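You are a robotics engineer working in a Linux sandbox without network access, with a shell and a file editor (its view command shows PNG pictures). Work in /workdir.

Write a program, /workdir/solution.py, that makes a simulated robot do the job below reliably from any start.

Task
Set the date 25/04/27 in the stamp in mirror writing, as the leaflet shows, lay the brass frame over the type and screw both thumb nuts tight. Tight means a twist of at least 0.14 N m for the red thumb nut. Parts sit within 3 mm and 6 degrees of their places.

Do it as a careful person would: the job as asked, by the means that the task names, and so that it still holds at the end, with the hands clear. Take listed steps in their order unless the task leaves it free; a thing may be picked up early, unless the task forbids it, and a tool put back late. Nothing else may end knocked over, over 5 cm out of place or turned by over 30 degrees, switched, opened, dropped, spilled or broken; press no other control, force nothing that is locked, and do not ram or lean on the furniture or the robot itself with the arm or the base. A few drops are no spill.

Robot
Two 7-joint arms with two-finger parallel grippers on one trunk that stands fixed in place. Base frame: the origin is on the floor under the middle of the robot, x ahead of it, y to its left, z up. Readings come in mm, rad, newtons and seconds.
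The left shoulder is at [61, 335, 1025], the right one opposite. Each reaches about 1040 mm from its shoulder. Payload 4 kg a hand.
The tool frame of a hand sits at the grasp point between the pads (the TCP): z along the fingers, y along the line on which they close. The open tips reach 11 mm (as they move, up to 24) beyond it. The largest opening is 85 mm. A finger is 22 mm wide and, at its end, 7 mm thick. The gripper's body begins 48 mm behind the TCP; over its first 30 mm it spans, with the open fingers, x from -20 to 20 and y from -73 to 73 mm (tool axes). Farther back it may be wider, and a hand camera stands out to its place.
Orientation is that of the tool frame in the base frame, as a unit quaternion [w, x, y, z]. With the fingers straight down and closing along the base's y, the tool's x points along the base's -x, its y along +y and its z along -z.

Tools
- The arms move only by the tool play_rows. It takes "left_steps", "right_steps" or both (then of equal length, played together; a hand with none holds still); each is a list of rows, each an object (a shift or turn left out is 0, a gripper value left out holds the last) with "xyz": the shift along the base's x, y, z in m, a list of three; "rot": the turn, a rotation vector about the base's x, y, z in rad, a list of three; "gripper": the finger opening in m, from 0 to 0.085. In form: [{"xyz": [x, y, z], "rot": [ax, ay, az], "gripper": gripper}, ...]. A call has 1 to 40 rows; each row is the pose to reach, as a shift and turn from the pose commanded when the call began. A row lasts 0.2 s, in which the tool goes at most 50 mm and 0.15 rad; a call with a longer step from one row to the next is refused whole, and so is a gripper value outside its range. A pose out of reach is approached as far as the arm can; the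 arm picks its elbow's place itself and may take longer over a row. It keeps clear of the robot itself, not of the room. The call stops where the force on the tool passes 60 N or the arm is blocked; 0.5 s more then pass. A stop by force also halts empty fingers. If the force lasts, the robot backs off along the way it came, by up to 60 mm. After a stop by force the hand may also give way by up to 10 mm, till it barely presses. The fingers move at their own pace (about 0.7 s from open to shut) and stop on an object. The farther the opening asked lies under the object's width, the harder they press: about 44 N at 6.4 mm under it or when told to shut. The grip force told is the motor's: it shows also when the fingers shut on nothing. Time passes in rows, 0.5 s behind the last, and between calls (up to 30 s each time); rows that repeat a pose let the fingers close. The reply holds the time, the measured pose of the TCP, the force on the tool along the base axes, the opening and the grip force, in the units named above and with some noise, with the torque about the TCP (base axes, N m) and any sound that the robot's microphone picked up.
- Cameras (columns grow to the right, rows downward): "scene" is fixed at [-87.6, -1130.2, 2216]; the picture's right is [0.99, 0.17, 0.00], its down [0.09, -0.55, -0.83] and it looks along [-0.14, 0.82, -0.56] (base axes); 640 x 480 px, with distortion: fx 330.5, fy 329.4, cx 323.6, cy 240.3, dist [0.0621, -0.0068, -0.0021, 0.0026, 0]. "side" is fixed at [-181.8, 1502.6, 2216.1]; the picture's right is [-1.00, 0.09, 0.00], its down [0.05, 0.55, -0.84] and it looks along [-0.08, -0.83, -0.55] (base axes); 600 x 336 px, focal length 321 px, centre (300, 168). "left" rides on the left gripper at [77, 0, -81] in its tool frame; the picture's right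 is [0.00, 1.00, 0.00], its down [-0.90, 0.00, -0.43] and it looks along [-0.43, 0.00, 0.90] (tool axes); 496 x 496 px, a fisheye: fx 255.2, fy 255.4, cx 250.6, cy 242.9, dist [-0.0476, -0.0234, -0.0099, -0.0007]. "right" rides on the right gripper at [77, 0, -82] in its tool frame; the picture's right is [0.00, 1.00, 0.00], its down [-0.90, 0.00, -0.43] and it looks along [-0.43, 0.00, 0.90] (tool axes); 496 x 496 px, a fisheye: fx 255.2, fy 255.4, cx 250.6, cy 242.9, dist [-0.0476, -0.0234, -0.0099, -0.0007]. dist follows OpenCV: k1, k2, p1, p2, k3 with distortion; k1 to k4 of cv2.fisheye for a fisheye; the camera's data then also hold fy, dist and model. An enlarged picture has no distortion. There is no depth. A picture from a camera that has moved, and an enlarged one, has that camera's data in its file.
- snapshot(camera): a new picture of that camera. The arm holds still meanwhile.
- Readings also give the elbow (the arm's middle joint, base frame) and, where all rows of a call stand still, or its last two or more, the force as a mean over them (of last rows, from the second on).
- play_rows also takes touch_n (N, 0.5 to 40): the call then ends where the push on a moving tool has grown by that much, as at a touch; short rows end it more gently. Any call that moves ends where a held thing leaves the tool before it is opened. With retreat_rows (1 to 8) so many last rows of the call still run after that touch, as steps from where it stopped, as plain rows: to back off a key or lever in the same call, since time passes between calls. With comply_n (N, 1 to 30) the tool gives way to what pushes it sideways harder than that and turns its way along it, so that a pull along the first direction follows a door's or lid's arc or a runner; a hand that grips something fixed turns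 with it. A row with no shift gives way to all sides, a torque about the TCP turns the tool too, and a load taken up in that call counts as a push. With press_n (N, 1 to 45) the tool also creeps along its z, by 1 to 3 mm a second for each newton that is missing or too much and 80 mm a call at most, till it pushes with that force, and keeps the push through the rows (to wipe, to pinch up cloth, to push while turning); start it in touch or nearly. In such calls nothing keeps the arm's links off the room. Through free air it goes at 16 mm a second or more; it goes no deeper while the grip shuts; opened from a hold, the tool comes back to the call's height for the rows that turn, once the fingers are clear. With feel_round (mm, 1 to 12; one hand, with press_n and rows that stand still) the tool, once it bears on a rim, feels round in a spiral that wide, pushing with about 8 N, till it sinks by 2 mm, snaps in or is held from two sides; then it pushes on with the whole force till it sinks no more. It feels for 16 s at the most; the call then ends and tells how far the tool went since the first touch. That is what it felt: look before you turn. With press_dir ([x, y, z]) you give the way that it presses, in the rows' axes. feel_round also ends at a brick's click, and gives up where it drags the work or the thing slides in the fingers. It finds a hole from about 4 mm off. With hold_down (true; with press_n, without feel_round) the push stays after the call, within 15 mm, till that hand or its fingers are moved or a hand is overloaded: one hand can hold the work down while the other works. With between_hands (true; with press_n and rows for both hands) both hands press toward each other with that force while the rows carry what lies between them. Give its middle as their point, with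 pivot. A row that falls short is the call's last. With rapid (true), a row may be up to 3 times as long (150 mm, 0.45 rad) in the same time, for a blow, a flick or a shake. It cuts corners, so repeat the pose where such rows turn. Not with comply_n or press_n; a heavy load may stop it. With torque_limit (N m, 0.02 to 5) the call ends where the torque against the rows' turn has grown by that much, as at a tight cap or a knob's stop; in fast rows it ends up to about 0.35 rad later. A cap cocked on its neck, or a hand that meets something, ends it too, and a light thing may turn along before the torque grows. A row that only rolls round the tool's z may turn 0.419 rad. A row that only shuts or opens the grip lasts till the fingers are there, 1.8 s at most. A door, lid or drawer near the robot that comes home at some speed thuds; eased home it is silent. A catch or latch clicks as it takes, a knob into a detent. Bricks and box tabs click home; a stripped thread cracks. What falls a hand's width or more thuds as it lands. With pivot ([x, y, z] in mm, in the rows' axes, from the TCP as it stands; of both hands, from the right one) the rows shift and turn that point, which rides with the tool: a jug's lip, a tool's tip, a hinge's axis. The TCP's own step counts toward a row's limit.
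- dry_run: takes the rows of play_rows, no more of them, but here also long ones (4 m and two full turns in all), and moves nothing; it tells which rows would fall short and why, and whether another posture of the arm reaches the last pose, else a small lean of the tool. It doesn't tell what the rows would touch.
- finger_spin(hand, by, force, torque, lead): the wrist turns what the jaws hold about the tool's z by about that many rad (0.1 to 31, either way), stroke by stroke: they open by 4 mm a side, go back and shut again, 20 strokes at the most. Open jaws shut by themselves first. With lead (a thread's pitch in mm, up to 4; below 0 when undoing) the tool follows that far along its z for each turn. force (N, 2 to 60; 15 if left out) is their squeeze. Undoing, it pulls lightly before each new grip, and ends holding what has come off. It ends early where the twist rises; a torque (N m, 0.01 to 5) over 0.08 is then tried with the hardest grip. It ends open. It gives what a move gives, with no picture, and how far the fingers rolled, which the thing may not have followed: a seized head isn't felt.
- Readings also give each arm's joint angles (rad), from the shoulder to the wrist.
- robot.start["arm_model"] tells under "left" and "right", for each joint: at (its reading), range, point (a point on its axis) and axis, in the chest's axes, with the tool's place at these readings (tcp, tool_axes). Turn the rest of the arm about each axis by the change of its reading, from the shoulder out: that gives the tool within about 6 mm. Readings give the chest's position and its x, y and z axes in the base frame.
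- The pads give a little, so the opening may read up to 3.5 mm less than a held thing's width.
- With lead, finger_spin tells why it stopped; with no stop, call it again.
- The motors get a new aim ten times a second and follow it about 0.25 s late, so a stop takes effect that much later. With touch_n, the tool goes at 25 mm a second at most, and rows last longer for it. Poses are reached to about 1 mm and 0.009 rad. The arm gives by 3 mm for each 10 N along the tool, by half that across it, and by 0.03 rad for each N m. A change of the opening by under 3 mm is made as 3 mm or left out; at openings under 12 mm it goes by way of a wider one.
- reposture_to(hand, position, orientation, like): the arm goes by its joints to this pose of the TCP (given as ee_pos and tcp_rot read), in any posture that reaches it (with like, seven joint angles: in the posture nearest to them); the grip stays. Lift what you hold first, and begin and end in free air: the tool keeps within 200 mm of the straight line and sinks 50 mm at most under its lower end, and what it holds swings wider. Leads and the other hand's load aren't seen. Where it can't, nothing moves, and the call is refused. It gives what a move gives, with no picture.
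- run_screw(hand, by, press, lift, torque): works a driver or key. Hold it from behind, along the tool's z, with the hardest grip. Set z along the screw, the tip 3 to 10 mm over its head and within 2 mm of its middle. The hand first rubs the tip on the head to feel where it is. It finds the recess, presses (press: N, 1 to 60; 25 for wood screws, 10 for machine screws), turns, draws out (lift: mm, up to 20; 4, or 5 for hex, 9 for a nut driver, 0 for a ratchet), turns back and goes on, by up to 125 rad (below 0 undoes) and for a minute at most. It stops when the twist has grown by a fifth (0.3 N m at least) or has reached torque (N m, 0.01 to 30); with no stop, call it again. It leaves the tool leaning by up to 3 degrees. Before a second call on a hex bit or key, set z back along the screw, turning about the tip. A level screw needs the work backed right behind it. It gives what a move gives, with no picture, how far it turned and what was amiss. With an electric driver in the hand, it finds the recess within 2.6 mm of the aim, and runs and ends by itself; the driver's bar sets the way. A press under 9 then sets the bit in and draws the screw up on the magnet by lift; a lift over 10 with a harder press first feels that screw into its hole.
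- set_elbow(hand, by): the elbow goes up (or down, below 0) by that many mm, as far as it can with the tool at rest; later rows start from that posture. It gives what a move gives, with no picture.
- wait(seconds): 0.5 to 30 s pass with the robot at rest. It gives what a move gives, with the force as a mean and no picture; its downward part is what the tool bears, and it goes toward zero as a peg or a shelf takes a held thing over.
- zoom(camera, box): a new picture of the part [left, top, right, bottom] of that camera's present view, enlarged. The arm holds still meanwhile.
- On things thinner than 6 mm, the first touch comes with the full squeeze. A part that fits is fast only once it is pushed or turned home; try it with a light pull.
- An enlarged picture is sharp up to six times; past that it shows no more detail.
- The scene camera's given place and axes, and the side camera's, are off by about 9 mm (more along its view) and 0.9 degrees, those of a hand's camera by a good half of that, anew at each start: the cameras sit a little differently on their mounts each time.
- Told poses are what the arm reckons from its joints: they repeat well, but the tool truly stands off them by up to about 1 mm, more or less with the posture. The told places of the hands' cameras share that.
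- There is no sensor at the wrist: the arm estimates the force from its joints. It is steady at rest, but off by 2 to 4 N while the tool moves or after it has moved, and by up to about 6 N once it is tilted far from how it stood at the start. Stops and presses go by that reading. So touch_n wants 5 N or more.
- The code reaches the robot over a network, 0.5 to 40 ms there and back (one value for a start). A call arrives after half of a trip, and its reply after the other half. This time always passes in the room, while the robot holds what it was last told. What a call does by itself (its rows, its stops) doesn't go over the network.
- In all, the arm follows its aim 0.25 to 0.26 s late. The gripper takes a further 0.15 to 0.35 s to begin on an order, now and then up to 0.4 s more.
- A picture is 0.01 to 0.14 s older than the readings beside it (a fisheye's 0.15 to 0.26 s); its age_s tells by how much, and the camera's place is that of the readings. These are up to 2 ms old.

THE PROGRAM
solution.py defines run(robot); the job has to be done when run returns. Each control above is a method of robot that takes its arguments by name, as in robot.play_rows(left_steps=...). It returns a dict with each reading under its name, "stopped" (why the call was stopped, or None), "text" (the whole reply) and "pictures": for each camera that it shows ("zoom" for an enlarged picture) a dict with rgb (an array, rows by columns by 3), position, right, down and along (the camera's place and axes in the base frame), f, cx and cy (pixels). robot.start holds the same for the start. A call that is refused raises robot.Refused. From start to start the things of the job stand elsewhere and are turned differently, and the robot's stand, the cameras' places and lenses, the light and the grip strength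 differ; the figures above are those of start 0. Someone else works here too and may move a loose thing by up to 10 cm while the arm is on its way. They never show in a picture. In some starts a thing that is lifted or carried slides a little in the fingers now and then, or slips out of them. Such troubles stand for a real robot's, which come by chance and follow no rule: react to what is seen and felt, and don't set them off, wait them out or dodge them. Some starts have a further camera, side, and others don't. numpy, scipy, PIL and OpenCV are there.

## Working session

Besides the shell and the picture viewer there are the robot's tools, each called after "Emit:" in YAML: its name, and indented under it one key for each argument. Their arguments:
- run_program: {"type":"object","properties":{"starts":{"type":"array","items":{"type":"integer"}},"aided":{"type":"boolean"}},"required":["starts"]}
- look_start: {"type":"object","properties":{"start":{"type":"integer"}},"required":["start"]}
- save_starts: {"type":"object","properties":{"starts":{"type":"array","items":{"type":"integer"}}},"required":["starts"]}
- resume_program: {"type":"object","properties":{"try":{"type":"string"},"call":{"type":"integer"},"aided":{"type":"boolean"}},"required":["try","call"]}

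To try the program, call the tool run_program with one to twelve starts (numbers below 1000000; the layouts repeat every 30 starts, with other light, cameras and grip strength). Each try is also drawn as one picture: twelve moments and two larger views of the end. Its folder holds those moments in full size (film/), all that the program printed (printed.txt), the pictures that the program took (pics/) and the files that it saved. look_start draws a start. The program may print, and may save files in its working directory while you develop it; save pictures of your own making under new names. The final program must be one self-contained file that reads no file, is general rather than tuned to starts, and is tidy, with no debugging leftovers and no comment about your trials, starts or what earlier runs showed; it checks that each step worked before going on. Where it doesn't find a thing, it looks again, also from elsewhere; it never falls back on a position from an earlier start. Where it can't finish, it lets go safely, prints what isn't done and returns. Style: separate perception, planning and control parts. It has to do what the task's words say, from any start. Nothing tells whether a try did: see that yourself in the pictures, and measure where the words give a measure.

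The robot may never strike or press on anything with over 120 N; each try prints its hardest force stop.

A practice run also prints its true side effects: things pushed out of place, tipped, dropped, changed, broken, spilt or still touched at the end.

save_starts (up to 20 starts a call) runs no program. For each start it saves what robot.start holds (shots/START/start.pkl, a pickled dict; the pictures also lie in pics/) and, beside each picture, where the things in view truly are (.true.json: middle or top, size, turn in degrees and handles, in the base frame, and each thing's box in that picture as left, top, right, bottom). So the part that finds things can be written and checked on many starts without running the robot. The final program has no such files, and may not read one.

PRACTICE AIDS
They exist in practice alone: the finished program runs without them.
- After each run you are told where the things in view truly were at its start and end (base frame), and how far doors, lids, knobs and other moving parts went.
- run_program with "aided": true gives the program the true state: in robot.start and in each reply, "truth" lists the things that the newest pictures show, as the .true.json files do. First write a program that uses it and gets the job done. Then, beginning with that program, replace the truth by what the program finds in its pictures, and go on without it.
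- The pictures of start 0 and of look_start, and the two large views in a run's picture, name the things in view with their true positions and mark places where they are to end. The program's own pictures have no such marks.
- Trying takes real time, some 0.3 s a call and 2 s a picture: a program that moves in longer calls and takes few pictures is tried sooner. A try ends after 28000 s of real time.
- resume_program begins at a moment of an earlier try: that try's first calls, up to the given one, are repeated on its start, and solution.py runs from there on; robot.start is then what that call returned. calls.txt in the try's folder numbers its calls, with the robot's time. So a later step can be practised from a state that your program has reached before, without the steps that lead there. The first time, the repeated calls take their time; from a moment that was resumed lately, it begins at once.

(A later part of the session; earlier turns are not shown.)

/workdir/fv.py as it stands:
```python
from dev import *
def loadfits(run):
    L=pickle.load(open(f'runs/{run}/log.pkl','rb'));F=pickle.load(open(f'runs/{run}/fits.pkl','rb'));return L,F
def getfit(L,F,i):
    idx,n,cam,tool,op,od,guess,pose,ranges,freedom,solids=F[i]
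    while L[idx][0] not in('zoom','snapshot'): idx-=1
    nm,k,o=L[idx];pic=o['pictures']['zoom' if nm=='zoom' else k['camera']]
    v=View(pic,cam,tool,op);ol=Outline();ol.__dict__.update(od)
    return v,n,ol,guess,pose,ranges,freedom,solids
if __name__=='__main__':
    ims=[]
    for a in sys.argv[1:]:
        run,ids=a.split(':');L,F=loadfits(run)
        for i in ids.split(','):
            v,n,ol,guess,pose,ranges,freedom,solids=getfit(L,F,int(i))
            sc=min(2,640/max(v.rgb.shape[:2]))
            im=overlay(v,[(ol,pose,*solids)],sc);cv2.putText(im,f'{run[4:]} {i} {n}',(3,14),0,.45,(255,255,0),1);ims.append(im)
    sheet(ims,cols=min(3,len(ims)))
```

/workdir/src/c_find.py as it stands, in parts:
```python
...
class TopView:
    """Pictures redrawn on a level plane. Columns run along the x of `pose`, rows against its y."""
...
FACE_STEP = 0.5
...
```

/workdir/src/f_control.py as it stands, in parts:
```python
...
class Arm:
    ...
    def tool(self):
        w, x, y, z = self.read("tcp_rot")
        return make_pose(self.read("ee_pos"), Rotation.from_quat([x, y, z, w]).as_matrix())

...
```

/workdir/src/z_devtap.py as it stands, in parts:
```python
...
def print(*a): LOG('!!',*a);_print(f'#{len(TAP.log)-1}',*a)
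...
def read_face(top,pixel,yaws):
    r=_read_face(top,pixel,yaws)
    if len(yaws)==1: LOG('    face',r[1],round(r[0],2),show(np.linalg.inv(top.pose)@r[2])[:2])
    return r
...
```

```bash
cd /workdir && cat > ctx.sh <<'EOF'
#!/bin/bash
# ctx.sh run before after [nth]
grep -B$2 -A$3 -m${4:-1} '^!!' runs/$1/log.txt | sed -e 's/ j=\[[^]]*\]//' -e "s/play_rows //" -e "s/'camera': //" -e 's/the commanded pose is now the measured one//' | cut -c1-230
EOF
chmod +x ctx.sh; for s in 62 68 76 79; do echo == $s; ./ctx.sh 012_start$s 14 0; done
```

```text
== 62
> pick_type ['7']
  #117 t=171.8 {'left_steps': 11} p=[632.1, 340.4, 791.9] F=[0.6, 0.0, 1.2] T=[0.16, 0.19, 0.04] w=30.0 g=0.0 
  #118 zoom {'left', 'box': [212, 239, 287, 310]}
    fit74 TYPE [632.32 338.64 759.18  -0.    -0.   -91.15] d [-1.12  0.25 -0.46 -0.   -0.   -0.73] q=0.98 n=58
    face 7 1.0 [0.5 0. ]
  #119 t=173.7 {'left_steps': 6, 'touch_n': 14.0} p=[631.7, 341.4, 769.2] F=[0.7, 0.9, 1.3] T=[0.06, -0.04, 0.07] w=30.0 g=0.1 
  #120 t=174.8 {'left_steps': 1} p=[631.7, 341.4, 769.4] F=[0.6, 1.0, 1.5] T=[0.06, -0.04, 0.08] w=16.8 g=21.7 
> insert_type []
> align [37.0]
  #121 t=177.6 {'left_steps': 11} p=[753.8, 334.5, 823.6] F=[-0.6, -1.4, -0.3] T=[0.31, -0.09, -0.09] w=16.8 g=21.8 
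  #122 zoom {'left', 'box': [188, 185, 308, 333]}
    fit75 TYPE [753.7  333.91 813.43  -0.12   0.1  -90.  ] d [-2.18 -0.08  0.05 -0.01  0.24  0.02] q=0.53 n=36
    fit76 TYPE [753.79 337.9  819.55  -0.11  -0.44 -90.  ] d [-6.16 -0.01  6.18 -0.01 -0.3   0.02] q=0.61 n=36
    fit77 TYPE [753.78 338.08 819.76  -0.12  -0.51 -89.99] d [-0.17 -0.01  0.2  -0.   -0.07  0.01] q=0.61 n=36
!! set_type: the type does not sit in the hand as it did
== 68
    fit50 TYPE [575.03 271.94 793.12   0.02   0.14 -90.52] d [0.96 0.07 0.03 0.01 0.03 0.02] q=0.53 n=30
    fit51 TYPE [575.23 275.84 788.38   0.04  -2.38 -90.52] d [-2.93  0.23 -4.71  0.03 -2.49  0.02] q=0.72 n=40
    fit52 TYPE [575.33 275.72 788.09   0.05  -2.33 -90.49] d [ 0.11  0.1  -0.29  0.01  0.05  0.03] q=0.72 n=40
    fit53 STAMP [575.32 227.68 754.37   0.     0.   -90.2 ] d [0.78 0.05 0.05 0.   0.   0.02] q=1.00 n=54
> lower [2.0]
  #109 t=162.4 {'left_steps': 13, 'touch_n': 5.0} p=[575.1, 262.4, 803.9] F=[2.2, 0.0, -0.1] T=[0.33, 0.36, 0.03] w=16.8 g=29.7 stopped in row 8 (left hand): the force on the tool changed by as much as was asked; the commanded pos
< lower 8.83858542662756
> align [16.5]
  #110 t=163.5 {'left_steps': 3} p=[574.8, 258.7, 812.9] F=[0.4, -0.4, -0.2] T=[0.09, 0.21, -0.09] w=16.8 g=30.3 
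  #111 t=164.7 {'left_steps': 3} p=[575.5, 261.9, 811.3] F=[1.7, -0.9, -0.4] T=[0.18, 0.35, -0.15] w=16.8 g=29.5 
  #112 zoom {'left', 'box': [198, 171, 303, 288]}
    fit54 TYPE [575.66 273.69 792.21   0.22   0.45 -90.3 ] d [-1.02 -0.12  0.05 -0.01  0.27  0.02] q=0.55 n=42
    fit55 TYPE [575.69 273.38 793.84   0.22   2.05 -90.3 ] d [-0.72 -0.07  1.69 -0.01  1.87  0.01] q=0.55 n=42
    fit56 TYPE [575.66 273.46 794.05   0.22   2.02 -90.29] d [-0.08 -0.04  0.21 -0.01 -0.04  0.01] q=0.57 n=42
!! set_type: the type does not sit in the hand as it did
== 76
> pick_type ['4']
  #65 t=100.3 {'right_steps': 12} p=[613.3, -391.3, 791.8] F=[-1.2, 1.6, -1.5] T=[-0.26, -0.03, -0.3] w=30.0 g=0.0 
  #66 zoom {'right', 'box': [215, 236, 288, 305]}
    fit30 TYPE [ 611.56 -393.01  759.64    0.     -0.   -143.44] d [-0.12  0.02 -0.16  0.   -0.   -0.6 ] q=0.98 n=58
    face 4 1.0 [ 0. -0.]
  #67 t=102.0 {'right_steps': 6, 'touch_n': 14.0} p=[613.5, -391.5, 769.4] F=[-0.3, 1.0, 1.9] T=[-0.11, 0.24, -0.01] w=30.0 g=0.0 
  #68 t=103.2 {'right_steps': 1} p=[613.5, -391.5, 769.4] F=[-0.4, 1.0, 2.0] T=[-0.12, 0.24, 0.0] w=16.8 g=33.6 
> insert_type []
> align [37.0]
  #69 t=105.9 {'right_steps': 11} p=[653.1, -544.9, 822.8] F=[-1.2, -1.1, 0.8] T=[0.13, 0.02, -0.12] w=16.8 g=34.0 
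  #70 zoom {'right', 'box': [193, 183, 308, 327]}
    fit31 TYPE [ 651.51 -545.98  812.99    0.01    0.25 -147.45] d [-0.5   0.06 -0.04  0.01 -0.02 -0.01] q=0.59 n=32
    fit32 TYPE [ 655.68 -543.22  820.     -0.     -2.49 -147.46] d [-5.53 -0.03  6.95  0.   -2.76 -0.02] q=0.66 n=32
    fit33 TYPE [ 657.29 -542.21  822.34    0.     -0.59 -147.47] d [-1.8   0.01  2.42  0.01  1.91 -0.01] q=0.58 n=36
!! set_type: the type does not sit in the hand as it did
== 79
> align [16.5]
  #65 t=93.5 {'right_steps': 3} p=[638.2, -406.4, 800.0] F=[-0.6, -0.2, 1.1] T=[-0.03, -0.07, -0.11] w=16.9 g=31.3 
  #66 zoom {'right', 'box': [197, 195, 311, 323]}
    fit30 TYPE [ 637.97 -406.15  792.24   -0.18    0.97 -121.95] d [-0.05 -0.11  0.05 -0.01  0.01  0.01] q=0.68 n=41
    fit31 TYPE [ 636.98 -407.9   786.99   -0.19   14.37 -121.98] d [ 2.05 -0.01 -5.17 -0.02 13.41  0.01] q=0.82 n=45
    fit32 TYPE [ 637.23 -407.48  787.34   -0.19   16.67 -121.99] d [-0.56 -0.01  0.22  0.    2.3  -0.  ] q=0.87 n=45
    fit33 STAMP [ 642.97 -397.73  754.76    0.      0.   -122.29] d [ 0.09  0.14  0.04  0.    0.   -0.02] q=1.00 n=53
> lower [2.0]
  #67 t=96.7 {'right_steps': 14, 'touch_n': 5.0} p=[640.6, -401.8, 793.7] F=[-1.5, -2.6, 1.3] T=[0.39, -0.28, -0.01] w=16.9 g=32.2 stopped in row 12 (right hand): the force on the tool changed by as much as was asked; the commande
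< lower 5.721016104876412
> align [16.5]
  #68 t=99.0 {'right_steps': 9} p=[643.0, -399.1, 809.9] F=[-1.3, -0.4, 8.5] T=[0.33, 0.06, 0.01] w=16.9 g=32.1 
  #69 t=100.4 {'right_steps': 4} p=[642.1, -401.1, 810.8] F=[-2.9, -0.1, 18.1] T=[0.09, 0.3, -0.04] w=16.9 g=31.6 
  #70 t=101.5 {'right_steps': 3} p=[643.6, -398.4, 807.4] F=[0.4, 0.6, 21.4] T=[0.33, 0.11, -0.15] w=16.9 g=32.2 
!! set_type: the arm did not get to its goal
```

```bash
cd /workdir && python3 fv.py 012_start62:75,77 012_start68:50,52 012_start76:31 012_start79:30 && grep -h "fit.* TYPE" runs/012*/log.txt | awk '{print $(NF-1)}' | sort | uniq -c | tr '\n' ' '
```

```text
      1 q=0.23       1 q=0.33       1 q=0.36       1 q=0.38       1 q=0.40       2 q=0.42       1 q=0.44       1 q=0.47       2 q=0.48       2 q=0.49       2 q=0.50       2 q=0.53       3 q=0.55       1 q=0.57       3 q=0.58       1 q=0.59       2 q=0.60       3 q=0.61       5 q=0.62       1 q=0.63       4 q=0.64       2 q=0.65       3 q=0.66       3 q=0.67       7 q=0.68      17 q=0.69      12 q=0.71      18 q=0.72       1 q=0.73      12 q=0.74      15 q=0.75      36 q=0.76       2 q=0.77      14 q=0.78      14 q=0.79       5 q=0.80      18 q=0.81      12 q=0.82       8 q=0.83      31 q=0.84      19 q=0.85       4 q=0.86      10 q=0.87      16 q=0.88       5 q=0.89       3 q=0.90      18 q=0.91       2 q=0.92       5 q=0.93      25 q=0.94      12 q=0.95       1 q=0.96      38 q=0.97      29 q=0.98      48 q=1.00 
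```

View /workdir/pics/m.png

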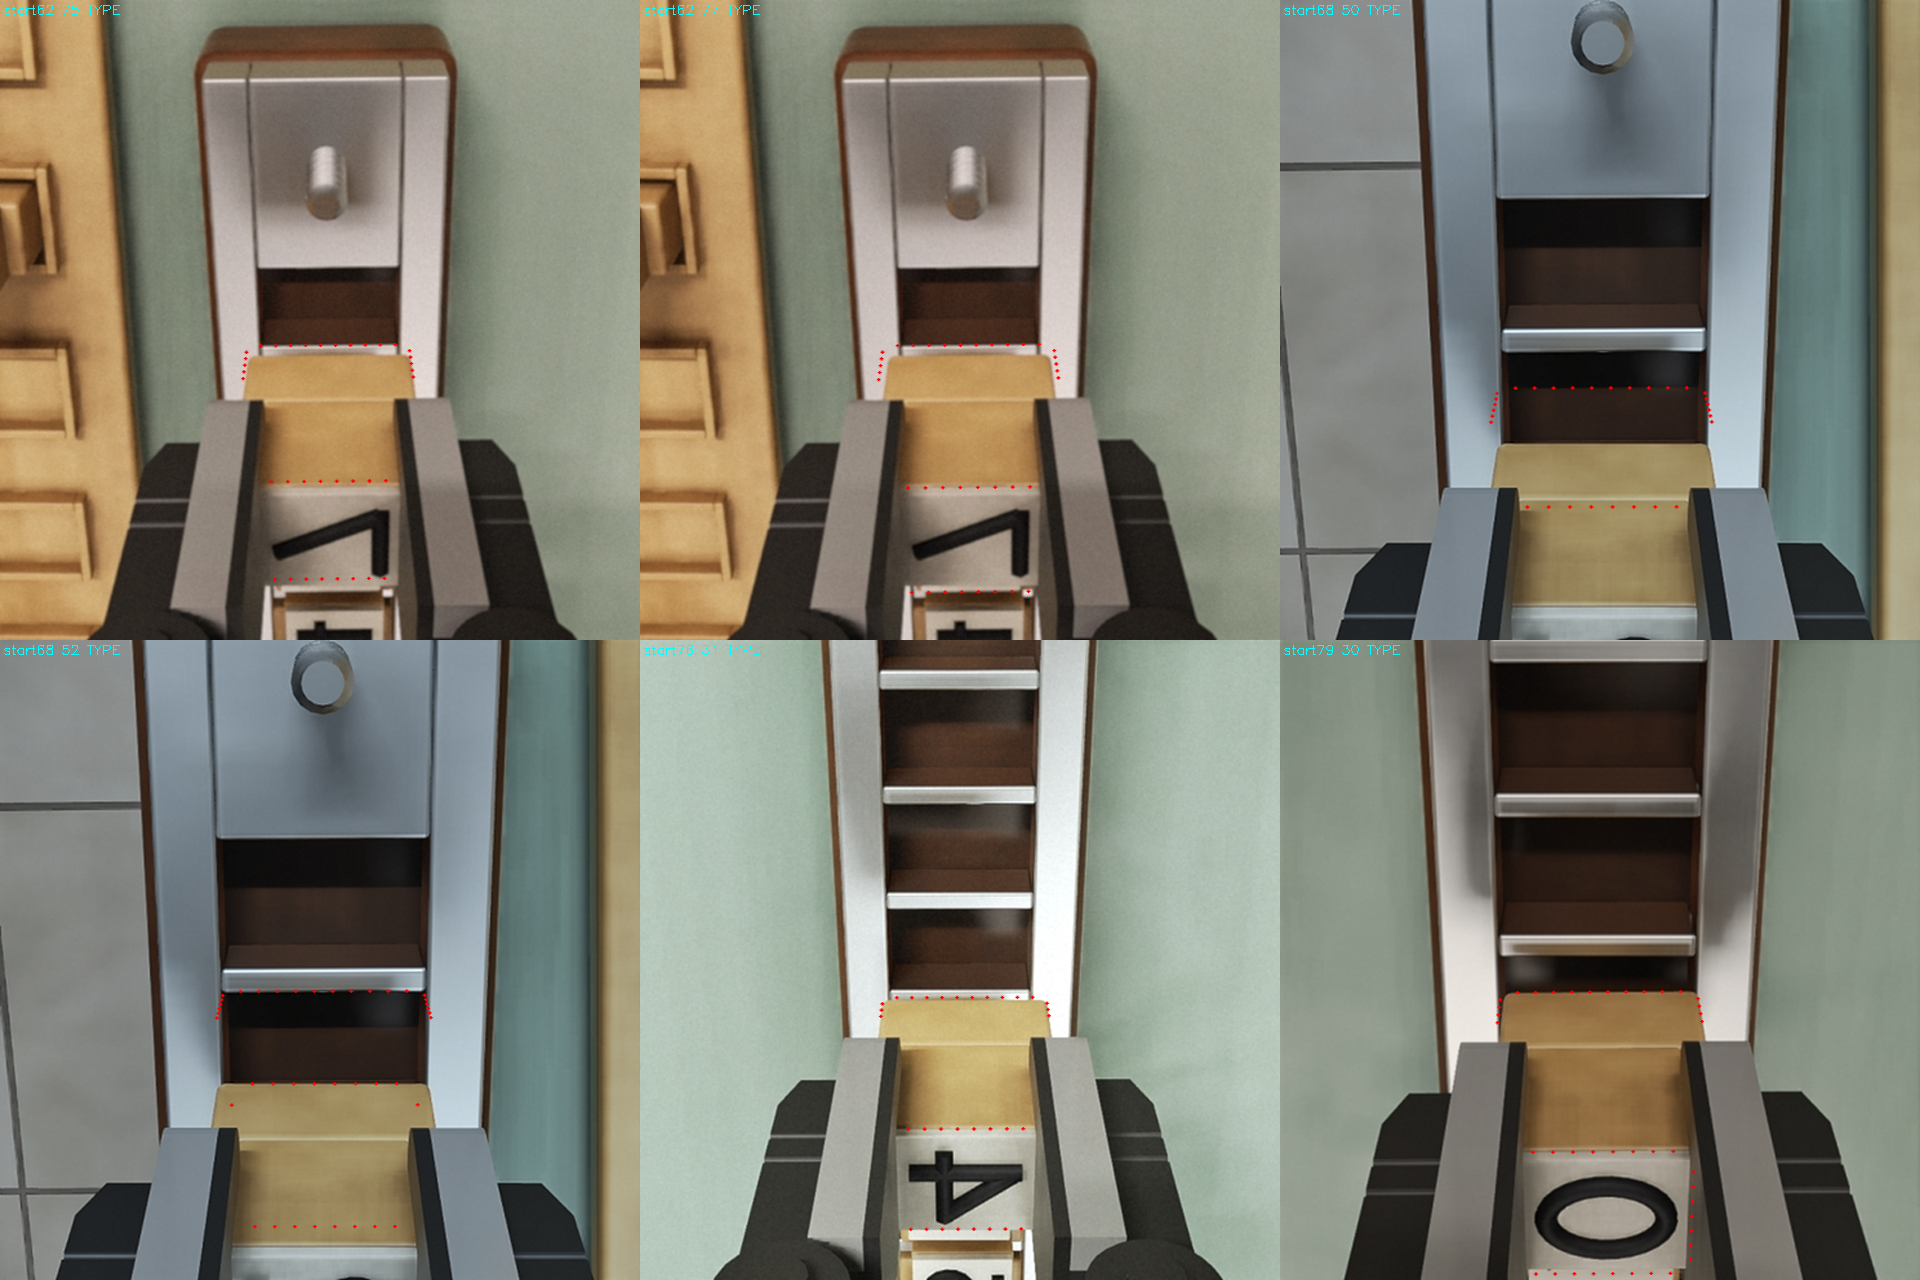

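```bash
cd /workdir && cat > t11.py <<'EOF'
from fv import *
import os,gc
# cache fits with their pictures in a small form
for run in sorted(os.listdir('runs')):
    if run[:3] not in sys.argv[1:]: continue
    L,F=loadfits(run);held=None;out=[];prev=None
    for i in range(len(F)):
        v,n,ol,guess,pose,ranges,freedom,solids=getfit(L,F,i)
        if n!='TYPE' or F[i][0]==prev: continue
        prev=F[i][0]
        if v.opening>20: held=None;out.append('|');continue
        if held is None: held=np.linalg.inv(v.tool)@guess
        P=v.tool@held;top=TopView([v],P,(12,12),FACE_STEP)
        v.solids=[];top=TopView([v],P,(12,12),FACE_STEP)
        sc,ch,pl=read_face(top,top.middle,[0.]);d=(np.linalg.inv(P)@pl)[:2,3]
        out.append(f'{i}:{ch}{sc:.2f}({d[0]:.1f})')
    print(run,' '.join(out));del L,F;gc.collect()
EOF
python3 t11.py 012
```

```text
012_start62 | 8:20.94(-0.5) 12:20.94(-0.5) | 15:50.90(0.0) 19:50.90(0.0) | 24:/0.86(-0.5) 28:/0.76(-1.0) | 31:00.93(-0.0) 35:00.93(-0.0) 41:00.94(0.0) 45:00.94(-0.0) | 50:40.90(-0.5) 54:40.90(-0.5) | 59:/0.85(0.0) 63:/0.86(0.0) | 66:20.93(0.0) 70:20.94(0.0) | 75:70.89(-0.5) 80:70.89(-0.5) 82:70.89(-0.5)
012_start63 | 3:20.94(-0.0) 5:20.93(0.0) | 8:50.92(0.5) 10:50.92(0.5) | 13:/0.89(0.0) 17:/0.89(0.0) | 20:00.93(0.5) 22:00.93(0.5) | 27:40.92(0.5) 31:40.92(0.5) | 36:/0.90(0.5) 38:/0.90(0.5) | 43:20.93(0.0) 45:20.93(0.0) | 48:70.91(0.5) 50:70.91(0.5) 54:70.92(0.5) 58:70.91(0.5)
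012_start64 | 3:20.97(-1.5) 7:20.97(-1.5) | 10:50.92(0.5) 12:50.92(0.5) | 15:/0.93(0.0) 19:/0.92(-0.0) | 22:00.97(0.5) 24:00.93(-2.0) 28:00.94(-2.0) | 31:40.96(0.5) 33:40.95(0.5) | 36:/0.93(0.5) 38:/0.93(0.5) | 41:20.97(0.0) 43:20.97(-0.0) | 46:70.94(-0.0) 48:70.93(-0.5)
012_start66 | 6:20.95(0.5) 10:20.95(0.5) | 15:50.92(-0.5) 17:50.91(-0.5) | 20:/0.89(0.0) 24:/0.90(-0.0) | 29:00.96(0.0) 33:00.95(0.0) | 38:40.93(-0.0) 42:40.94(-0.0) 44:40.93(0.0) | 47:/0.90(0.0) 49:/0.91(0.0) | 54:20.95(-0.5) 58:20.94(-0.0) | 63:70.92(0.5) 65:70.92(0.5)
012_start68 | 6:20.96(0.0) 8:20.95(0.0) | 11:50.91(0.0) 13:50.91(0.0) | 16:/0.90(0.5) 20:/0.89(1.0) | 23:00.94(0.0) 27:00.94(0.0) | 32:40.92(-0.0) 34:40.92(0.0) | 37:/0.89(0.0) 39:/0.89(0.0) | 44:20.93(0.0) 46:20.93(0.5) 50:10.39(-2.5) 54:00.03(-3.0) 59:40.38(0.0) 63:10.39(-2.5) | 68:70.91(0.5) 72:70.91(0.5)
012_start70 | 3:20.96(-0.0) 5:20.96(0.0) | 8:50.95(-1.5) 12:50.95(-1.5) | 15:/0.94(-0.0) 19:/0.94(0.0) | 24:00.97(0.5) 26:00.97(0.5) | 31:40.95(0.0) 33:40.96(0.0) | 36:/0.93(0.5) 38:/0.92(0.5) | 43:20.96(0.5) 47:20.96(0.5) | 52:70.95(0.5) 54:70.94(0.5)
012_start72 | 3:20.96(0.5) 5:20.95(0.5) | 8:50.91(0.5) 10:50.90(1.0) | 15:/0.88(0.0) 19:/0.87(0.5) | 22:00.95(0.5) 26:00.94(0.5) | 31:40.93(0.0) 35:40.93(-0.0) | 38:/0.90(0.5) 42:/0.89(0.5) | 45:20.95(0.5) 47:20.95(0.5) | 52:70.90(0.5) 56:70.90(0.5)
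012_start74 | 9:20.95(-3.0) 13:20.95(-3.0) | 20:50.94(0.5) 22:50.94(0.5) | 25:/0.96(0.5) 29:/0.95(0.5) | 32:00.98(0.5) 34:00.97(0.5) | 39:40.98(0.5) 43:40.97(0.5) | 46:/0.96(1.0) 48:/0.94(1.0) | 51:20.98(0.5) 55:20.97(0.5) | 60:70.96(1.0) 64:70.95(1.0) 68:70.95(1.0)
012_start75 | 6:20.95(0.5) 10:20.96(0.5) 16:20.96(0.5) 20:20.96(0.5) | 25:50.94(0.5) 29:50.93(0.5) | 32:/0.95(0.5) 36:/0.95(0.5) | 41:00.99(0.5) 43:00.98(0.5) | 48:40.97(0.5) 50:40.97(0.5) | 55:/0.93(-0.0) 57:/0.93(0.5) | 62:20.97(-0.0) 64:20.96(0.0) | 69:70.96(0.5) 71:70.96(0.5)
012_start76 | 3:20.96(0.0) 7:20.96(0.0) | 12:50.92(0.5) 16:50.89(0.0) | 19:/0.91(0.0) 23:/0.91(-0.0) | 26:00.95(0.0) 28:00.94(0.0) | 31:40.94(-0.5) 36:40.94(-0.5) 40:40.93(-0.5)
012_start77 | 3:20.95(-0.0) 5:20.95(0.0) | 8:50.91(-0.0) 10:50.91(0.0) | 13:/0.92(0.5) 17:/0.91(0.5) | 20:00.95(0.0) 24:00.94(0.0) | 29:40.95(-0.5) 33:40.94(-0.5) | 36:/0.91(0.5) 40:/0.92(0.5) | 43:20.97(-0.5) 49:20.96(-0.5) | 54:70.95(-0.0) 58:70.94(0.0) 62:70.95(0.0)
012_start79 | 3:20.95(0.5) 5:20.95(0.5) | 8:50.92(-0.0) 10:50.92(-0.0) | 15:/0.93(-0.0) 19:/0.92(-0.0) | 22:00.94(0.0) 24:00.94(-0.0) 28:00.94(0.0) 30:00.95(0.0) 36:00.65(-0.0) 41:00.66(0.0) 46:00.79(-2.0) 51:00.79(-2.0)
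```

```bash
cd /workdir && for s in 68 75 74; do echo == $s; grep -A16 -m1 '> lay_frame' runs/012_start$s/log.txt | sed -e 's/ j=\[[^]]*\]//' -e "s/play_rows //" | cut -c1-200; done; ./ctx.sh 012_start74 10 0; ./ctx.sh 012_start63 12 0
```

```text
== 68
> lay_frame []
> pick_frame []
  #144 t=208.4 {'left_steps': 14} p=[608.7, 3.8, 796.3] F=[1.3, -0.5, 2.2] T=[0.09, 0.31, 0.04] w=44.9 g=0.0 
  #145 zoom {'camera': 'left', 'box': [200, 58, 302, 320]}
    fit74 FRAME [610.15   3.12 734.65  -0.     0.   -91.42] d [ 0.4   1.75 -0.36 -0.    0.    0.73] q=0.84 n=158
  #146 t=211.3 {'left_steps': 11, 'touch_n': 14.0} p=[610.2, 3.4, 750.9] F=[0.8, -1.8, 2.9] T=[0.33, 0.09, -0.03] w=44.9 g=0.0 
  #147 t=212.9 {'left_steps': 1} p=[610.1, 3.3, 751.2] F=[1.2, -2.0, 2.5] T=[0.46, 0.11, -0.05] w=36.0 g=30.1 
> align [35.0]
  #148 t=216.3 {'left_steps': 14} p=[575.1, 225.9, 813.4] F=[0.8, 1.0, 0.7] T=[-0.11, 0.15, -0.03] w=36.0 g=29.6 
  #149 zoom {'camera': 'left', 'box': [184, 39, 318, 334]}
    fit75 FRAME [574.91 225.65 797.01   0.26  -0.4  -90.41] d [ 0.1  -0.23  0.15  0.14 -0.46 -0.13] q=0.93 n=120
    fit76 STAMP [575.29 226.04 753.88   0.     0.   -90.2 ] d [-0.05  0.1  -0.11 -0.   -0.   -0.06] q=0.62 n=202
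    fit77 STAMP [575.25 226.05 753.9    0.     0.   -90.12] d [-0.06  0.06 -0.1  -0.   -0.    0.02] q=0.62 n=202
    fit78 STAMP [575.24 225.98 753.82   0.     0.   -90.08] d [ 0.07 -0.01 -0.08 -0.   -0.    0.04] q=0.65 n=202
> align [23.0]
  #150 t=217.7 {'left_steps': 3} p=[575.3, 226.7, 800.5] F=[1.0, -1.5, 0.5] T=[0.22, 0.2, -0.01] w=36.0 g=30.0 
  #151 zoom {'camera': 'left', 'box': [190, 47, 316, 337]}
== 75
> lay_frame []
> pick_frame []
  #128 t=198.6 {'left_steps': 11} p=[566.0, -22.0, 795.5] F=[-0.3, 0.1, -0.4] T=[-0.01, -0.27, 0.1] w=44.8 g=0.0 
  #129 zoom {'camera': 'left', 'box': [211, 62, 316, 330]}
    fit75 FRAME [567.68 -26.74 735.39   0.     0.   -80.23] d [5.51 0.65 0.39 0.   0.   0.37] q=0.93 n=154
  #130 t=201.3 {'left_steps': 10, 'touch_n': 14.0} p=[567.3, -26.3, 750.9] F=[-0.2, -0.2, 0.5] T=[0.1, -0.16, 0.15] w=44.8 g=0.1 
  #131 t=202.4 {'left_steps': 1} p=[567.3, -27.0, 751.1] F=[-0.9, 0.3, 0.7] T=[-0.07, -0.29, 0.04] w=35.9 g=39.7 
> align [35.0]
  #132 t=205.6 {'left_steps': 13} p=[683.0, 5.9, 811.7] F=[-0.2, -0.1, -2.1] T=[0.06, -0.12, 0.17] w=35.9 g=39.6 
  #133 zoom {'camera': 'left', 'box': [199, 42, 340, 349]}
    fit76 FRAME [ 683.4     6.31  795.91   -0.53    0.61 -116.18] d [-0.23  0.16 -0.08 -0.57  0.16  0.24] q=0.80 n=128
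    fit77 FRAME [ 683.24    6.48  794.8    -0.49    0.87 -116.41] d [-0.29 -0.05 -1.19 -0.53  0.43  0.01] q=0.67 n=129
    fit78 FRAME [ 683.27    6.62  794.6    -0.53    0.97 -116.43] d [-0.14 -0.03 -0.21 -0.05  0.1  -0.02] q=0.72 n=131
    fit79 STAMP [ 683.36    6.    754.13   -0.      0.   -116.63] d [ 0.18  0.12 -0.17 -0.   -0.    0.09] q=0.61 n=218
    fit80 STAMP [ 686.59    4.59  754.28   -0.      0.   -116.44] d [-0.01  3.64 -0.02 -0.   -0.    0.28] q=0.57 n=218
    fit81 STAMP [ 686.42    4.1   753.87   -0.      0.   -116.45] d [ 0.51  0.06 -0.41  0.   -0.   -0.01] q=0.58 n=218
> align [23.0]
== 74
> lay_frame []
> pick_frame []
  #134 t=199.0 {'left_steps': 14} p=[679.8, 57.3, 796.2] F=[1.0, -0.9, -1.0] T=[0.15, 0.05, -0.11] w=44.8 g=0.1 
  #135 zoom {'camera': 'left', 'box': [207, 71, 302, 314]}
    fit70 FRAME [678.75  57.68 734.99  -0.     0.   -97.78] d [-0.68 -0.44 -0.01 -0.    0.   -1.34] q=0.91 n=158
  #136 t=201.8 {'left_steps': 11, 'touch_n': 14.0} p=[678.5, 57.5, 751.4] F=[2.3, -1.1, -1.2] T=[0.11, 0.25, -0.11] w=44.8 g=0.0 
  #137 t=203.4 {'left_steps': 1} p=[678.6, 57.9, 751.5] F=[2.0, -1.1, -0.4] T=[0.17, 0.22, -0.13] w=36.0 g=42.2 
> align [35.0]
  #138 t=206.5 {'left_steps': 13} p=[763.9, 210.3, 813.5] F=[0.7, -1.2, -1.8] T=[0.2, 0.03, -0.17] w=36.0 g=42.3 
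  #139 zoom {'camera': 'left', 'box': [196, 60, 318, 327]}
    fit71 FRAME [764.01 210.04 797.11   0.11   0.01 -98.46] d [ 0.06  0.11  0.13 -0.01 -0.08  0.23] q=0.93 n=120
    fit72 STAMP [763.75 210.35 753.61   0.     0.   -99.06] d [-0.86  0.28 -0.59 -0.    0.   -0.31] q=0.76 n=202
    fit73 STAMP [763.75 210.43 753.65   0.     0.   -99.11] d [-0.93  0.27 -0.55 -0.    0.   -0.36] q=0.77 n=202
    fit74 STAMP [763.72 210.12 753.24   0.     0.   -99.14] d [ 0.31  0.02 -0.41 -0.    0.   -0.04] q=0.75 n=202
> align [23.0]
  #140 t=207.9 {'left_steps': 3} p=[763.2, 210.8, 800.5] F=[0.9, -1.5, -2.0] T=[0.14, 0.07, -0.13] w=36.0 g=41.9 
  #141 zoom {'camera': 'left', 'box': [202, 65, 316, 327]}
> lower [1.0]
  #142 t=212.3 {'left_steps': 18, 'touch_n': 5.0} p=[763.8, 209.7, 777.3] F=[0.4, -1.2, -0.1] T=[0.16, -0.04, -0.03] w=36.0 g=41.4 
< lower 0.12325006852461229
  #143 t=213.4 {'left_steps': 1} p=[764.0, 209.8, 776.2] F=[0.1, -1.2, 0.2] T=[0.14, -0.03, 0.03] w=46.4 g=0.0 
> look_at_holder []
  #144 t=215.2 {'left_steps': 6} p=[753.7, 211.5, 838.3] F=[1.0, 0.0, 0.2] T=[0.03, 0.08, -0.11] w=85.1 g=0.1 
  #145 zoom {'left', 'box': [219, 72, 323, 354]}
    fit79 STAMP [763.61 209.64 752.75   0.     0.   -99.01] d [-0.06  0.26 -0.4   0.    0.    0.11] q=0.57 n=403
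    fit80 STAMP [763.73 209.61 752.63   0.     0.   -99.15] d [ 0.01  0.12 -0.12  0.    0.   -0.14] q=0.60 n=403
< look_at_holder False
!! lay_frame: the frame does not lie on the types
    fit77 NUT [595.88 403.36 732.    -0.     0.   -90.93] d [-1.85  2.2   0.   -0.    0.    0.  ] q=0.75 n=60
  #135 t=187.4 {'left_steps': 7, 'touch_n': 14.0} p=[596.3, 403.3, 747.0] F=[0.6, -1.0, -1.1] T=[0.16, 0.12, 0.06] w=33.2 g=0.0 
  #136 t=188.6 {'left_steps': 1} p=[596.3, 403.4, 747.1] F=[0.7, -1.1, -1.1] T=[0.16, 0.12, 0.06] w=20.9 g=36.8 
> align [22]
  #137 t=194.3 {'left_steps': 26} p=[567.7, 447.1, 815.0] F=[0.7, -0.6, -0.6] T=[0.08, 0.11, -0.18] w=20.9 g=37.0 
  #138 zoom {'left', 'box': [174, 189, 305, 329]}
    fit78 NUT [567.48 447.41 799.82   0.27   0.14 132.31] d [ 0.37 -0.12 -0.08  0.    0.   -0.  ] q=0.67 n=57
    fit79 NUT [567.88 446.93 800.52   0.27   2.6  132.33] d [-0.26 -0.09  0.62  0.    2.47  0.  ] q=0.77 n=57
    fit80 NUT [567.99 446.79 800.76   0.27   2.21 132.32] d [-0.19  0.01  0.23  0.   -0.39 -0.  ] q=0.77 n=57
    fit81 STAMP [507.96 513.93 752.93   0.     0.   -47.69] d [-0.25  0.72  0.16  0.   -0.    0.1 ] q=0.60 n=57
    fit82 STAMP [508.66 514.   752.88   0.     0.   -48.44] d [ 0.17  1.29  0.11 -0.   -0.   -0.65] q=0.62 n=58
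    fit83 STAMP [507.93 513.88 752.93   0.     0.   -47.65] d [-0.39 -0.62  0.05  0.   -0.    0.8 ] q=0.60 n=57
!! put_nut_on: the holder is no longer where it was
```

```bash
cd /workdir && python3 fv.py 012_start74:80,72 012_start68:76 012_start75:79 012_start63:81 012_start64:56
```

```text
(no output)
```

View /workdir/pics/m.png

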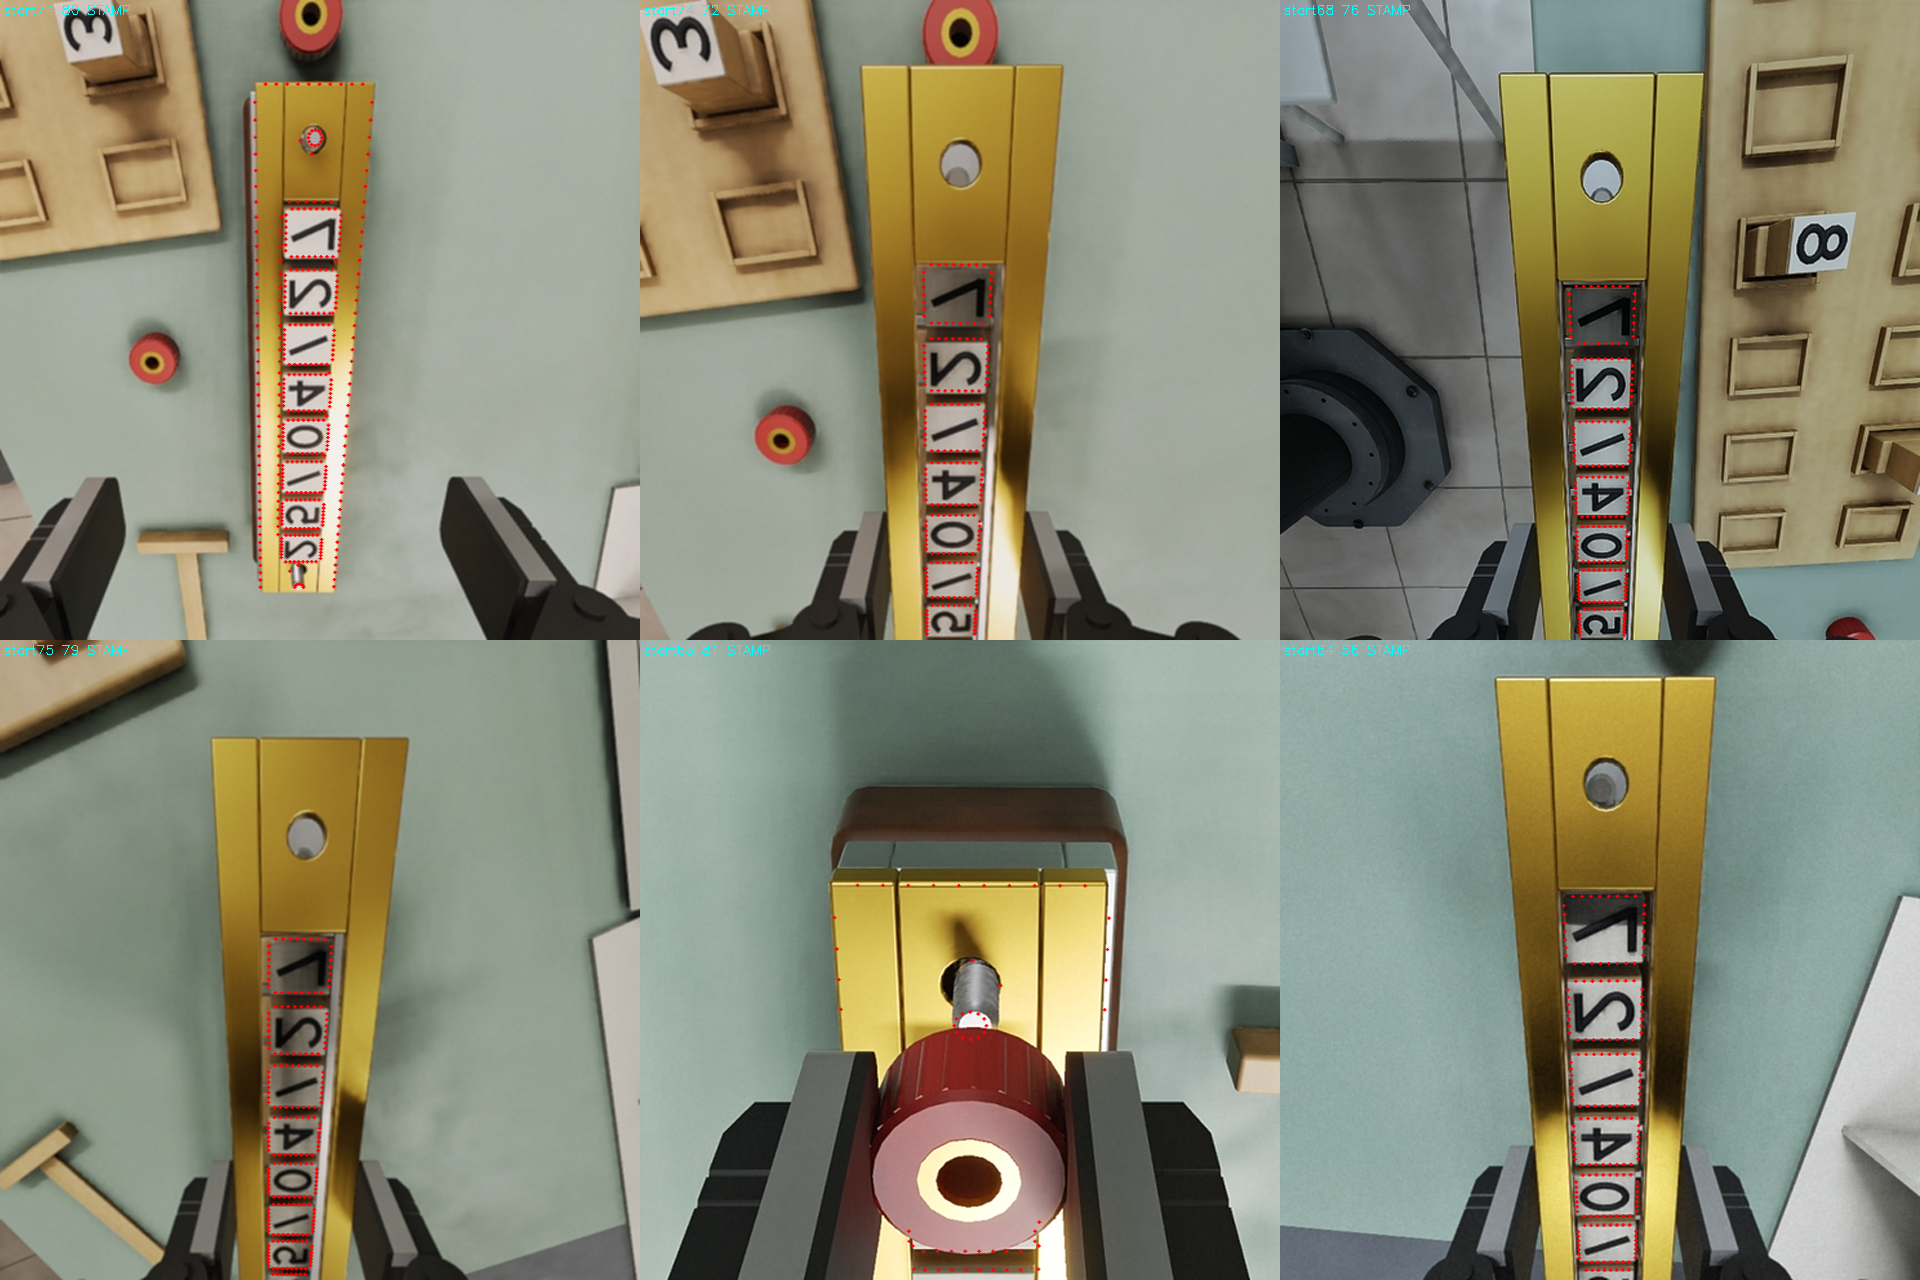

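```bash
cd /workdir && f(){ sed -e 's/ j=\[[^]]*\]//' -e "s/play_rows //" -e "s/'camera': //" -e 's/the commanded pose is now the measured one//' | cut -c1-200; }; echo 68; sed -n '/#151 zoom/,$p' runs/012_start68/log.txt | grep -v snapshot | f | head -52; echo 75;  sed -n '/#135 zoom/,$p' runs/012_start75/log.txt | grep -v snapshot | f | head -44
```

```text
68
  #151 zoom {'left', 'box': [190, 47, 316, 337]}
    fit79 FRAME [575.29 226.47 784.2   -0.     0.19 -89.66] d [ 0.11  0.2   0.09 -0.19  0.13  0.23] q=0.87 n=126
    fit80 STAMP [575.2  226.33 753.7    0.     0.   -90.27] d [-0.28 -0.09 -0.18 -0.   -0.   -0.07] q=0.59 n=188
    fit81 STAMP [575.21 226.05 753.44   0.     0.   -90.33] d [-0.01 -0.08 -0.45 -0.   -0.   -0.13] q=0.59 n=188
    fit82 STAMP [575.21 226.12 753.42   0.     0.   -90.34] d [-0.07 -0.   -0.02 -0.   -0.   -0.01] q=0.62 n=188
!! lay_frame: the holder is no longer where it was
> look_round []
  #152 t=220.2 {'left_steps': 8} p=[602.0, 351.2, 929.5] F=[0.2, -1.2, -1.9] T=[0.26, 0.16, 0.01] w=36.0 g=29.5 
  #154 t=222.2 {'left_steps': 7} p=[600.4, 160.7, 929.2] F=[1.0, 0.0, -0.3] T=[0.01, 0.16, -0.03] w=36.0 g=29.9 
  #156 t=224.2 {'left_steps': 7} p=[598.0, -29.6, 930.4] F=[0.5, -0.5, 0.3] T=[0.1, 0.27, -0.23] w=36.0 g=29.5 
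> find_holder []
> look_at_holder []
  #158 t=230.8 {'left_steps': 20} p=[625.0, -46.9, 879.2] F=[1.6, 0.4, -0.3] T=[0.08, 0.48, -0.09] w=36.0 g=29.3 
  #159 t=234.9 {'left_steps': 18} p=[645.7, -61.1, 837.9] F=[2.6, -1.4, -0.8] T=[0.29, 0.35, 0.05] w=36.0 g=29.3 
  #160 zoom {'left', 'box': [143, 284, 237, 424]}
    fit83 STAMP [ 776.45 -158.8   753.27    0.      0.    -19.86] d [-9.   -5.73  0.    0.    0.   -3.44] q=0.00 n=0
    fit84 STAMP [ 776.45 -158.8   753.27    0.      0.    -19.86] d [ 0.  0.  0.  0.  0. -0.] q=0.00 n=0
< look_at_holder False
> look_at_holder []
  #161 t=239.6 {'left_steps': 21} p=[662.2, -32.3, 837.9] F=[1.0, -2.3, 0.0] T=[0.46, 0.15, 0.01] w=0.0 g=24.2 heard: thud stopped in row 21 (left hand): the held thing left the tool; 
!! lay_frame: the arm was stopped: stopped in row 21 (left hand): the held thing left the tool; 
> look_round []
  #162 t=243.8 {'left_steps': 18} p=[651.6, 300.3, 929.7] F=[-0.2, -2.1, 2.0] T=[0.42, -0.02, -0.02] w=84.8 g=0.1 
  #164 t=245.8 {'left_steps': 7} p=[649.7, 110.3, 929.6] F=[1.0, 0.0, 0.4] T=[0.01, 0.21, 0.02] w=84.8 g=0.0 
  #166 t=247.8 {'left_steps': 7} p=[619.1, -59.8, 929.5] F=[1.8, -0.5, 1.7] T=[0.09, 0.22, -0.04] w=84.8 g=0.2 
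> find_holder []
> look_at_holder []
  #168 t=252.2 {'left_steps': 10} p=[575.8, 226.1, 838.8] F=[1.6, -1.8, 3.5] T=[0.32, 0.4, 0.02] w=84.8 g=0.0 
  #169 zoom {'left', 'box': [194, 59, 307, 360]}
    fit85 STAMP [575.11 225.94 753.41  -0.     0.   -90.36] d [ 0.52 -0.7   0.14 -0.    0.    0.26] q=0.80 n=362
    fit86 STAMP [575.11 225.97 753.44  -0.     0.   -90.35] d [-0.03 -0.01  0.03 -0.    0.    0.01] q=0.79 n=362
< look_at_holder True
> lay_frame []
> pick_frame []
  #170 t=256.9 {'left_steps': 11} p=[662.6, -32.4, 796.2] F=[0.3, -1.5, 0.9] T=[0.15, 0.14, -0.03] w=44.9 g=0.0 
  #171 zoom {'left', 'box': [200, 58, 302, 320]}
    fit87 FRAME [664.1  -33.58 731.54  -0.     0.   -43.05] d [ 1.86 -0.44 -3.13 -0.    0.   -0.56] q=0.70 n=158
  #172 t=259.8 {'left_steps': 11, 'touch_n': 14.0} p=[664.0, -33.2, 748.0] F=[0.6, 1.0, 2.6] T=[-0.01, 0.27, 0.02] w=44.9 g=0.1 
  #173 t=261.1 {'left_steps': 1} p=[664.0, -34.6, 751.1] F=[0.2, -0.7, 6.2] T=[0.11, 0.29, -0.02] w=0.0 g=20.1 
  #174 t=262.9 {'left_steps': 1} p=[664.3, -35.0, 750.9] F=[2.0, 0.5, 1.0] T=[0.01, 0.34, -0.05] w=46.0 g=0.1 
!! lay_frame: the fingers shut to 0.0 mm instead of on the frame
> look_round []
  #175 t=266.2 {'left_steps': 14} p=[710.8, 250.0, 930.1] F=[-0.7, -1.4, 0.3] T=[0.15, -0.06, 0.02] w=85.2 g=0.0 
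  #177 t=268.2 {'left_steps': 7} p=[690.5, 67.4, 930.0] F=[0.3, -1.8, 1.6] T=[0.48, 0.12, -0.09] w=85.2 g=0.0 
  #179 t=270.0 {'left_steps': 6} p=[615.8, -65.7, 929.9] F=[1.4, -1.1, 1.9] T=[0.36, 0.22, -0.06] w=85.2 g=0.1 
> find_holder []
> look_at_holder []
  #181 t=273.9 {'left_steps': 10} p=[575.9, 226.4, 838.3] F=[0.9, -1.1, -0.7] T=[0.3, 0.27, 0.03] w=85.2 g=0.0 
  #182 zoom {'left', 'box': [194, 59, 307, 360]}
    fit88 STAMP [575.16 225.81 753.47  -0.    -0.   -90.35] d [ 0.65 -0.65  0.03 -0.   -0.    0.26] q=0.79 n=362
    fit89 STAMP [575.16 225.83 753.46  -0.    -0.   -90.35] d [-0.02  0.   -0.01 -0.   -0.    0.  ] q=0.80 n=362
< look_at_holder True
75
  #135 zoom {'left', 'box': [201, 51, 333, 349]}
    fit82 FRAME [ 683.34    6.39  783.76   -0.18    0.72 -116.76] d [-0.11 -0.06 -0.45 -0.2   0.03 -0.1 ] q=0.85 n=128
    fit83 STAMP [ 684.99    4.97  753.72   -0.      0.   -117.  ] d [ 0.19  1.91 -0.41 -0.    0.   -0.38] q=0.49 n=192
    fit84 STAMP [ 684.94    4.9   753.71   -0.      0.   -117.16] d [ 0.27  1.9  -0.42 -0.    0.   -0.53] q=0.50 n=191
    fit85 STAMP [ 684.93    4.81  753.48   -0.      0.   -117.09] d [ 0.09  0.03 -0.23 -0.   -0.    0.07] q=0.52 n=192
!! lay_frame: the holder is no longer where it was
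> look_round []
  #136 t=210.3 {'left_steps': 11} p=[669.3, 250.2, 929.9] F=[-0.2, -0.3, -2.3] T=[0.01, -0.15, 0.01] w=35.9 g=39.8 
  #138 t=212.4 {'left_steps': 7} p=[667.5, 59.8, 929.8] F=[-1.1, -0.4, -3.5] T=[0.11, -0.27, 0.05] w=35.9 g=39.6 
  #140 t=214.2 {'left_steps': 6} p=[602.9, -83.0, 929.0] F=[-0.8, 0.2, -2.0] T=[-0.03, -0.23, -0.08] w=35.9 g=40.0 
> find_holder []
> look_at_holder []
  #142 t=218.7 {'left_steps': 10} p=[621.9, -93.6, 838.2] F=[-0.9, -0.3, -3.3] T=[0.08, -0.12, 0.0] w=35.9 g=39.7 
  #143 zoom {'left', 'box': [387, 36, 452, 304]}
    fit86 STAMP [ 755.88 -193.28  753.14   -0.     -0.   -148.86] d [-2.5   3.98 -0.02 -0.   -0.    3.44] q=0.01 n=332
    fit87 STAMP [ 756.76 -192.57  753.14   -0.     -0.   -148.14] d [-1.12 -0.16 -0.   -0.    0.    0.72] q=0.01 n=332
< look_at_holder False
> look_at_holder []
  #144 t=220.2 {'left_steps': 3} p=[637.9, -73.2, 838.0] F=[-1.3, -0.7, -2.5] T=[0.13, -0.46, 0.1] w=35.9 g=40.2 
  #145 zoom {'left', 'box': [360, 21, 437, 308]}
    fit88 STAMP [ 754.11 -144.72  753.18   -0.      0.   -157.44] d [-6.61 -3.69  0.02 -0.    0.   -3.13] q=0.03 n=333
    fit89 STAMP [ 753.69 -145.77  753.2    -0.      0.   -158.29] d [ 0.79  0.81  0.02 -0.    0.   -0.86] q=0.01 n=333
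< look_at_holder False
!! lay_frame: the holder is not to be seen
> look_round []
  #146 t=223.8 {'left_steps': 14} p=[560.0, 351.2, 929.9] F=[0.4, 0.2, -2.5] T=[0.03, -0.1, 0.01] w=35.9 g=39.8 
  #148 t=225.8 {'left_steps': 7} p=[557.8, 160.9, 929.6] F=[0.8, -0.9, -3.1] T=[0.13, 0.09, 0.04] w=35.9 g=40.1 
  #150 t=227.8 {'left_steps': 7} p=[556.4, -29.4, 929.3] F=[-0.5, 0.1, -2.8] T=[-0.04, -0.16, 0.03] w=35.9 g=39.5 
> find_holder []
> look_at_holder []
  #152 t=231.2 {'left_steps': 6} p=[681.8, 7.5, 837.4] F=[0.3, -0.7, -3.0] T=[0.09, -0.06, -0.03] w=35.9 g=39.6 
  #153 zoom {'left', 'box': [203, 64, 321, 368]}
    fit90 STAMP [ 683.39    5.62  753.26   -0.     -0.   -116.75] d [ 0.61  2.52  0.1  -0.   -0.    1.46] q=0.64 n=362
    fit91 STAMP [ 683.42    5.65  753.29   -0.     -0.   -116.74] d [-0.04  0.01  0.03 -0.   -0.    0.01] q=0.62 n=362
< look_at_holder True
> lay_frame []
> align [35.0]
  #154 t=233.9 {'left_steps': 3} p=[682.6, 5.4, 811.9] F=[-0.3, -0.6, -2.5] T=[0.08, -0.16, 0.06] w=35.9 g=39.8 
  #155 zoom {'left', 'box': [196, 42, 338, 347]}
    fit92 FRAME [ 683.11    5.64  795.6    -0.54   -0.08 -116.93] d [ 0.01  0.09 -0.05 -0.3   0.01  0.02] q=0.85 n=128
    fit93 STAMP [ 683.28    4.8   753.58   -0.     -0.   -116.72] d [ 0.83  0.26  0.29 -0.   -0.    0.02] q=0.61 n=210
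    fit94 STAMP [ 686.41    3.23  753.5    -0.     -0.   -116.88] d [ 0.82  3.76  0.21 -0.   -0.   -0.13] q=0.50 n=216
    fit95 STAMP [ 686.34    3.32  753.74   -0.     -0.   -116.99] d [-0.05 -0.1   0.24 -0.   -0.   -0.11] q=0.57 n=210
> align [23.0]
```

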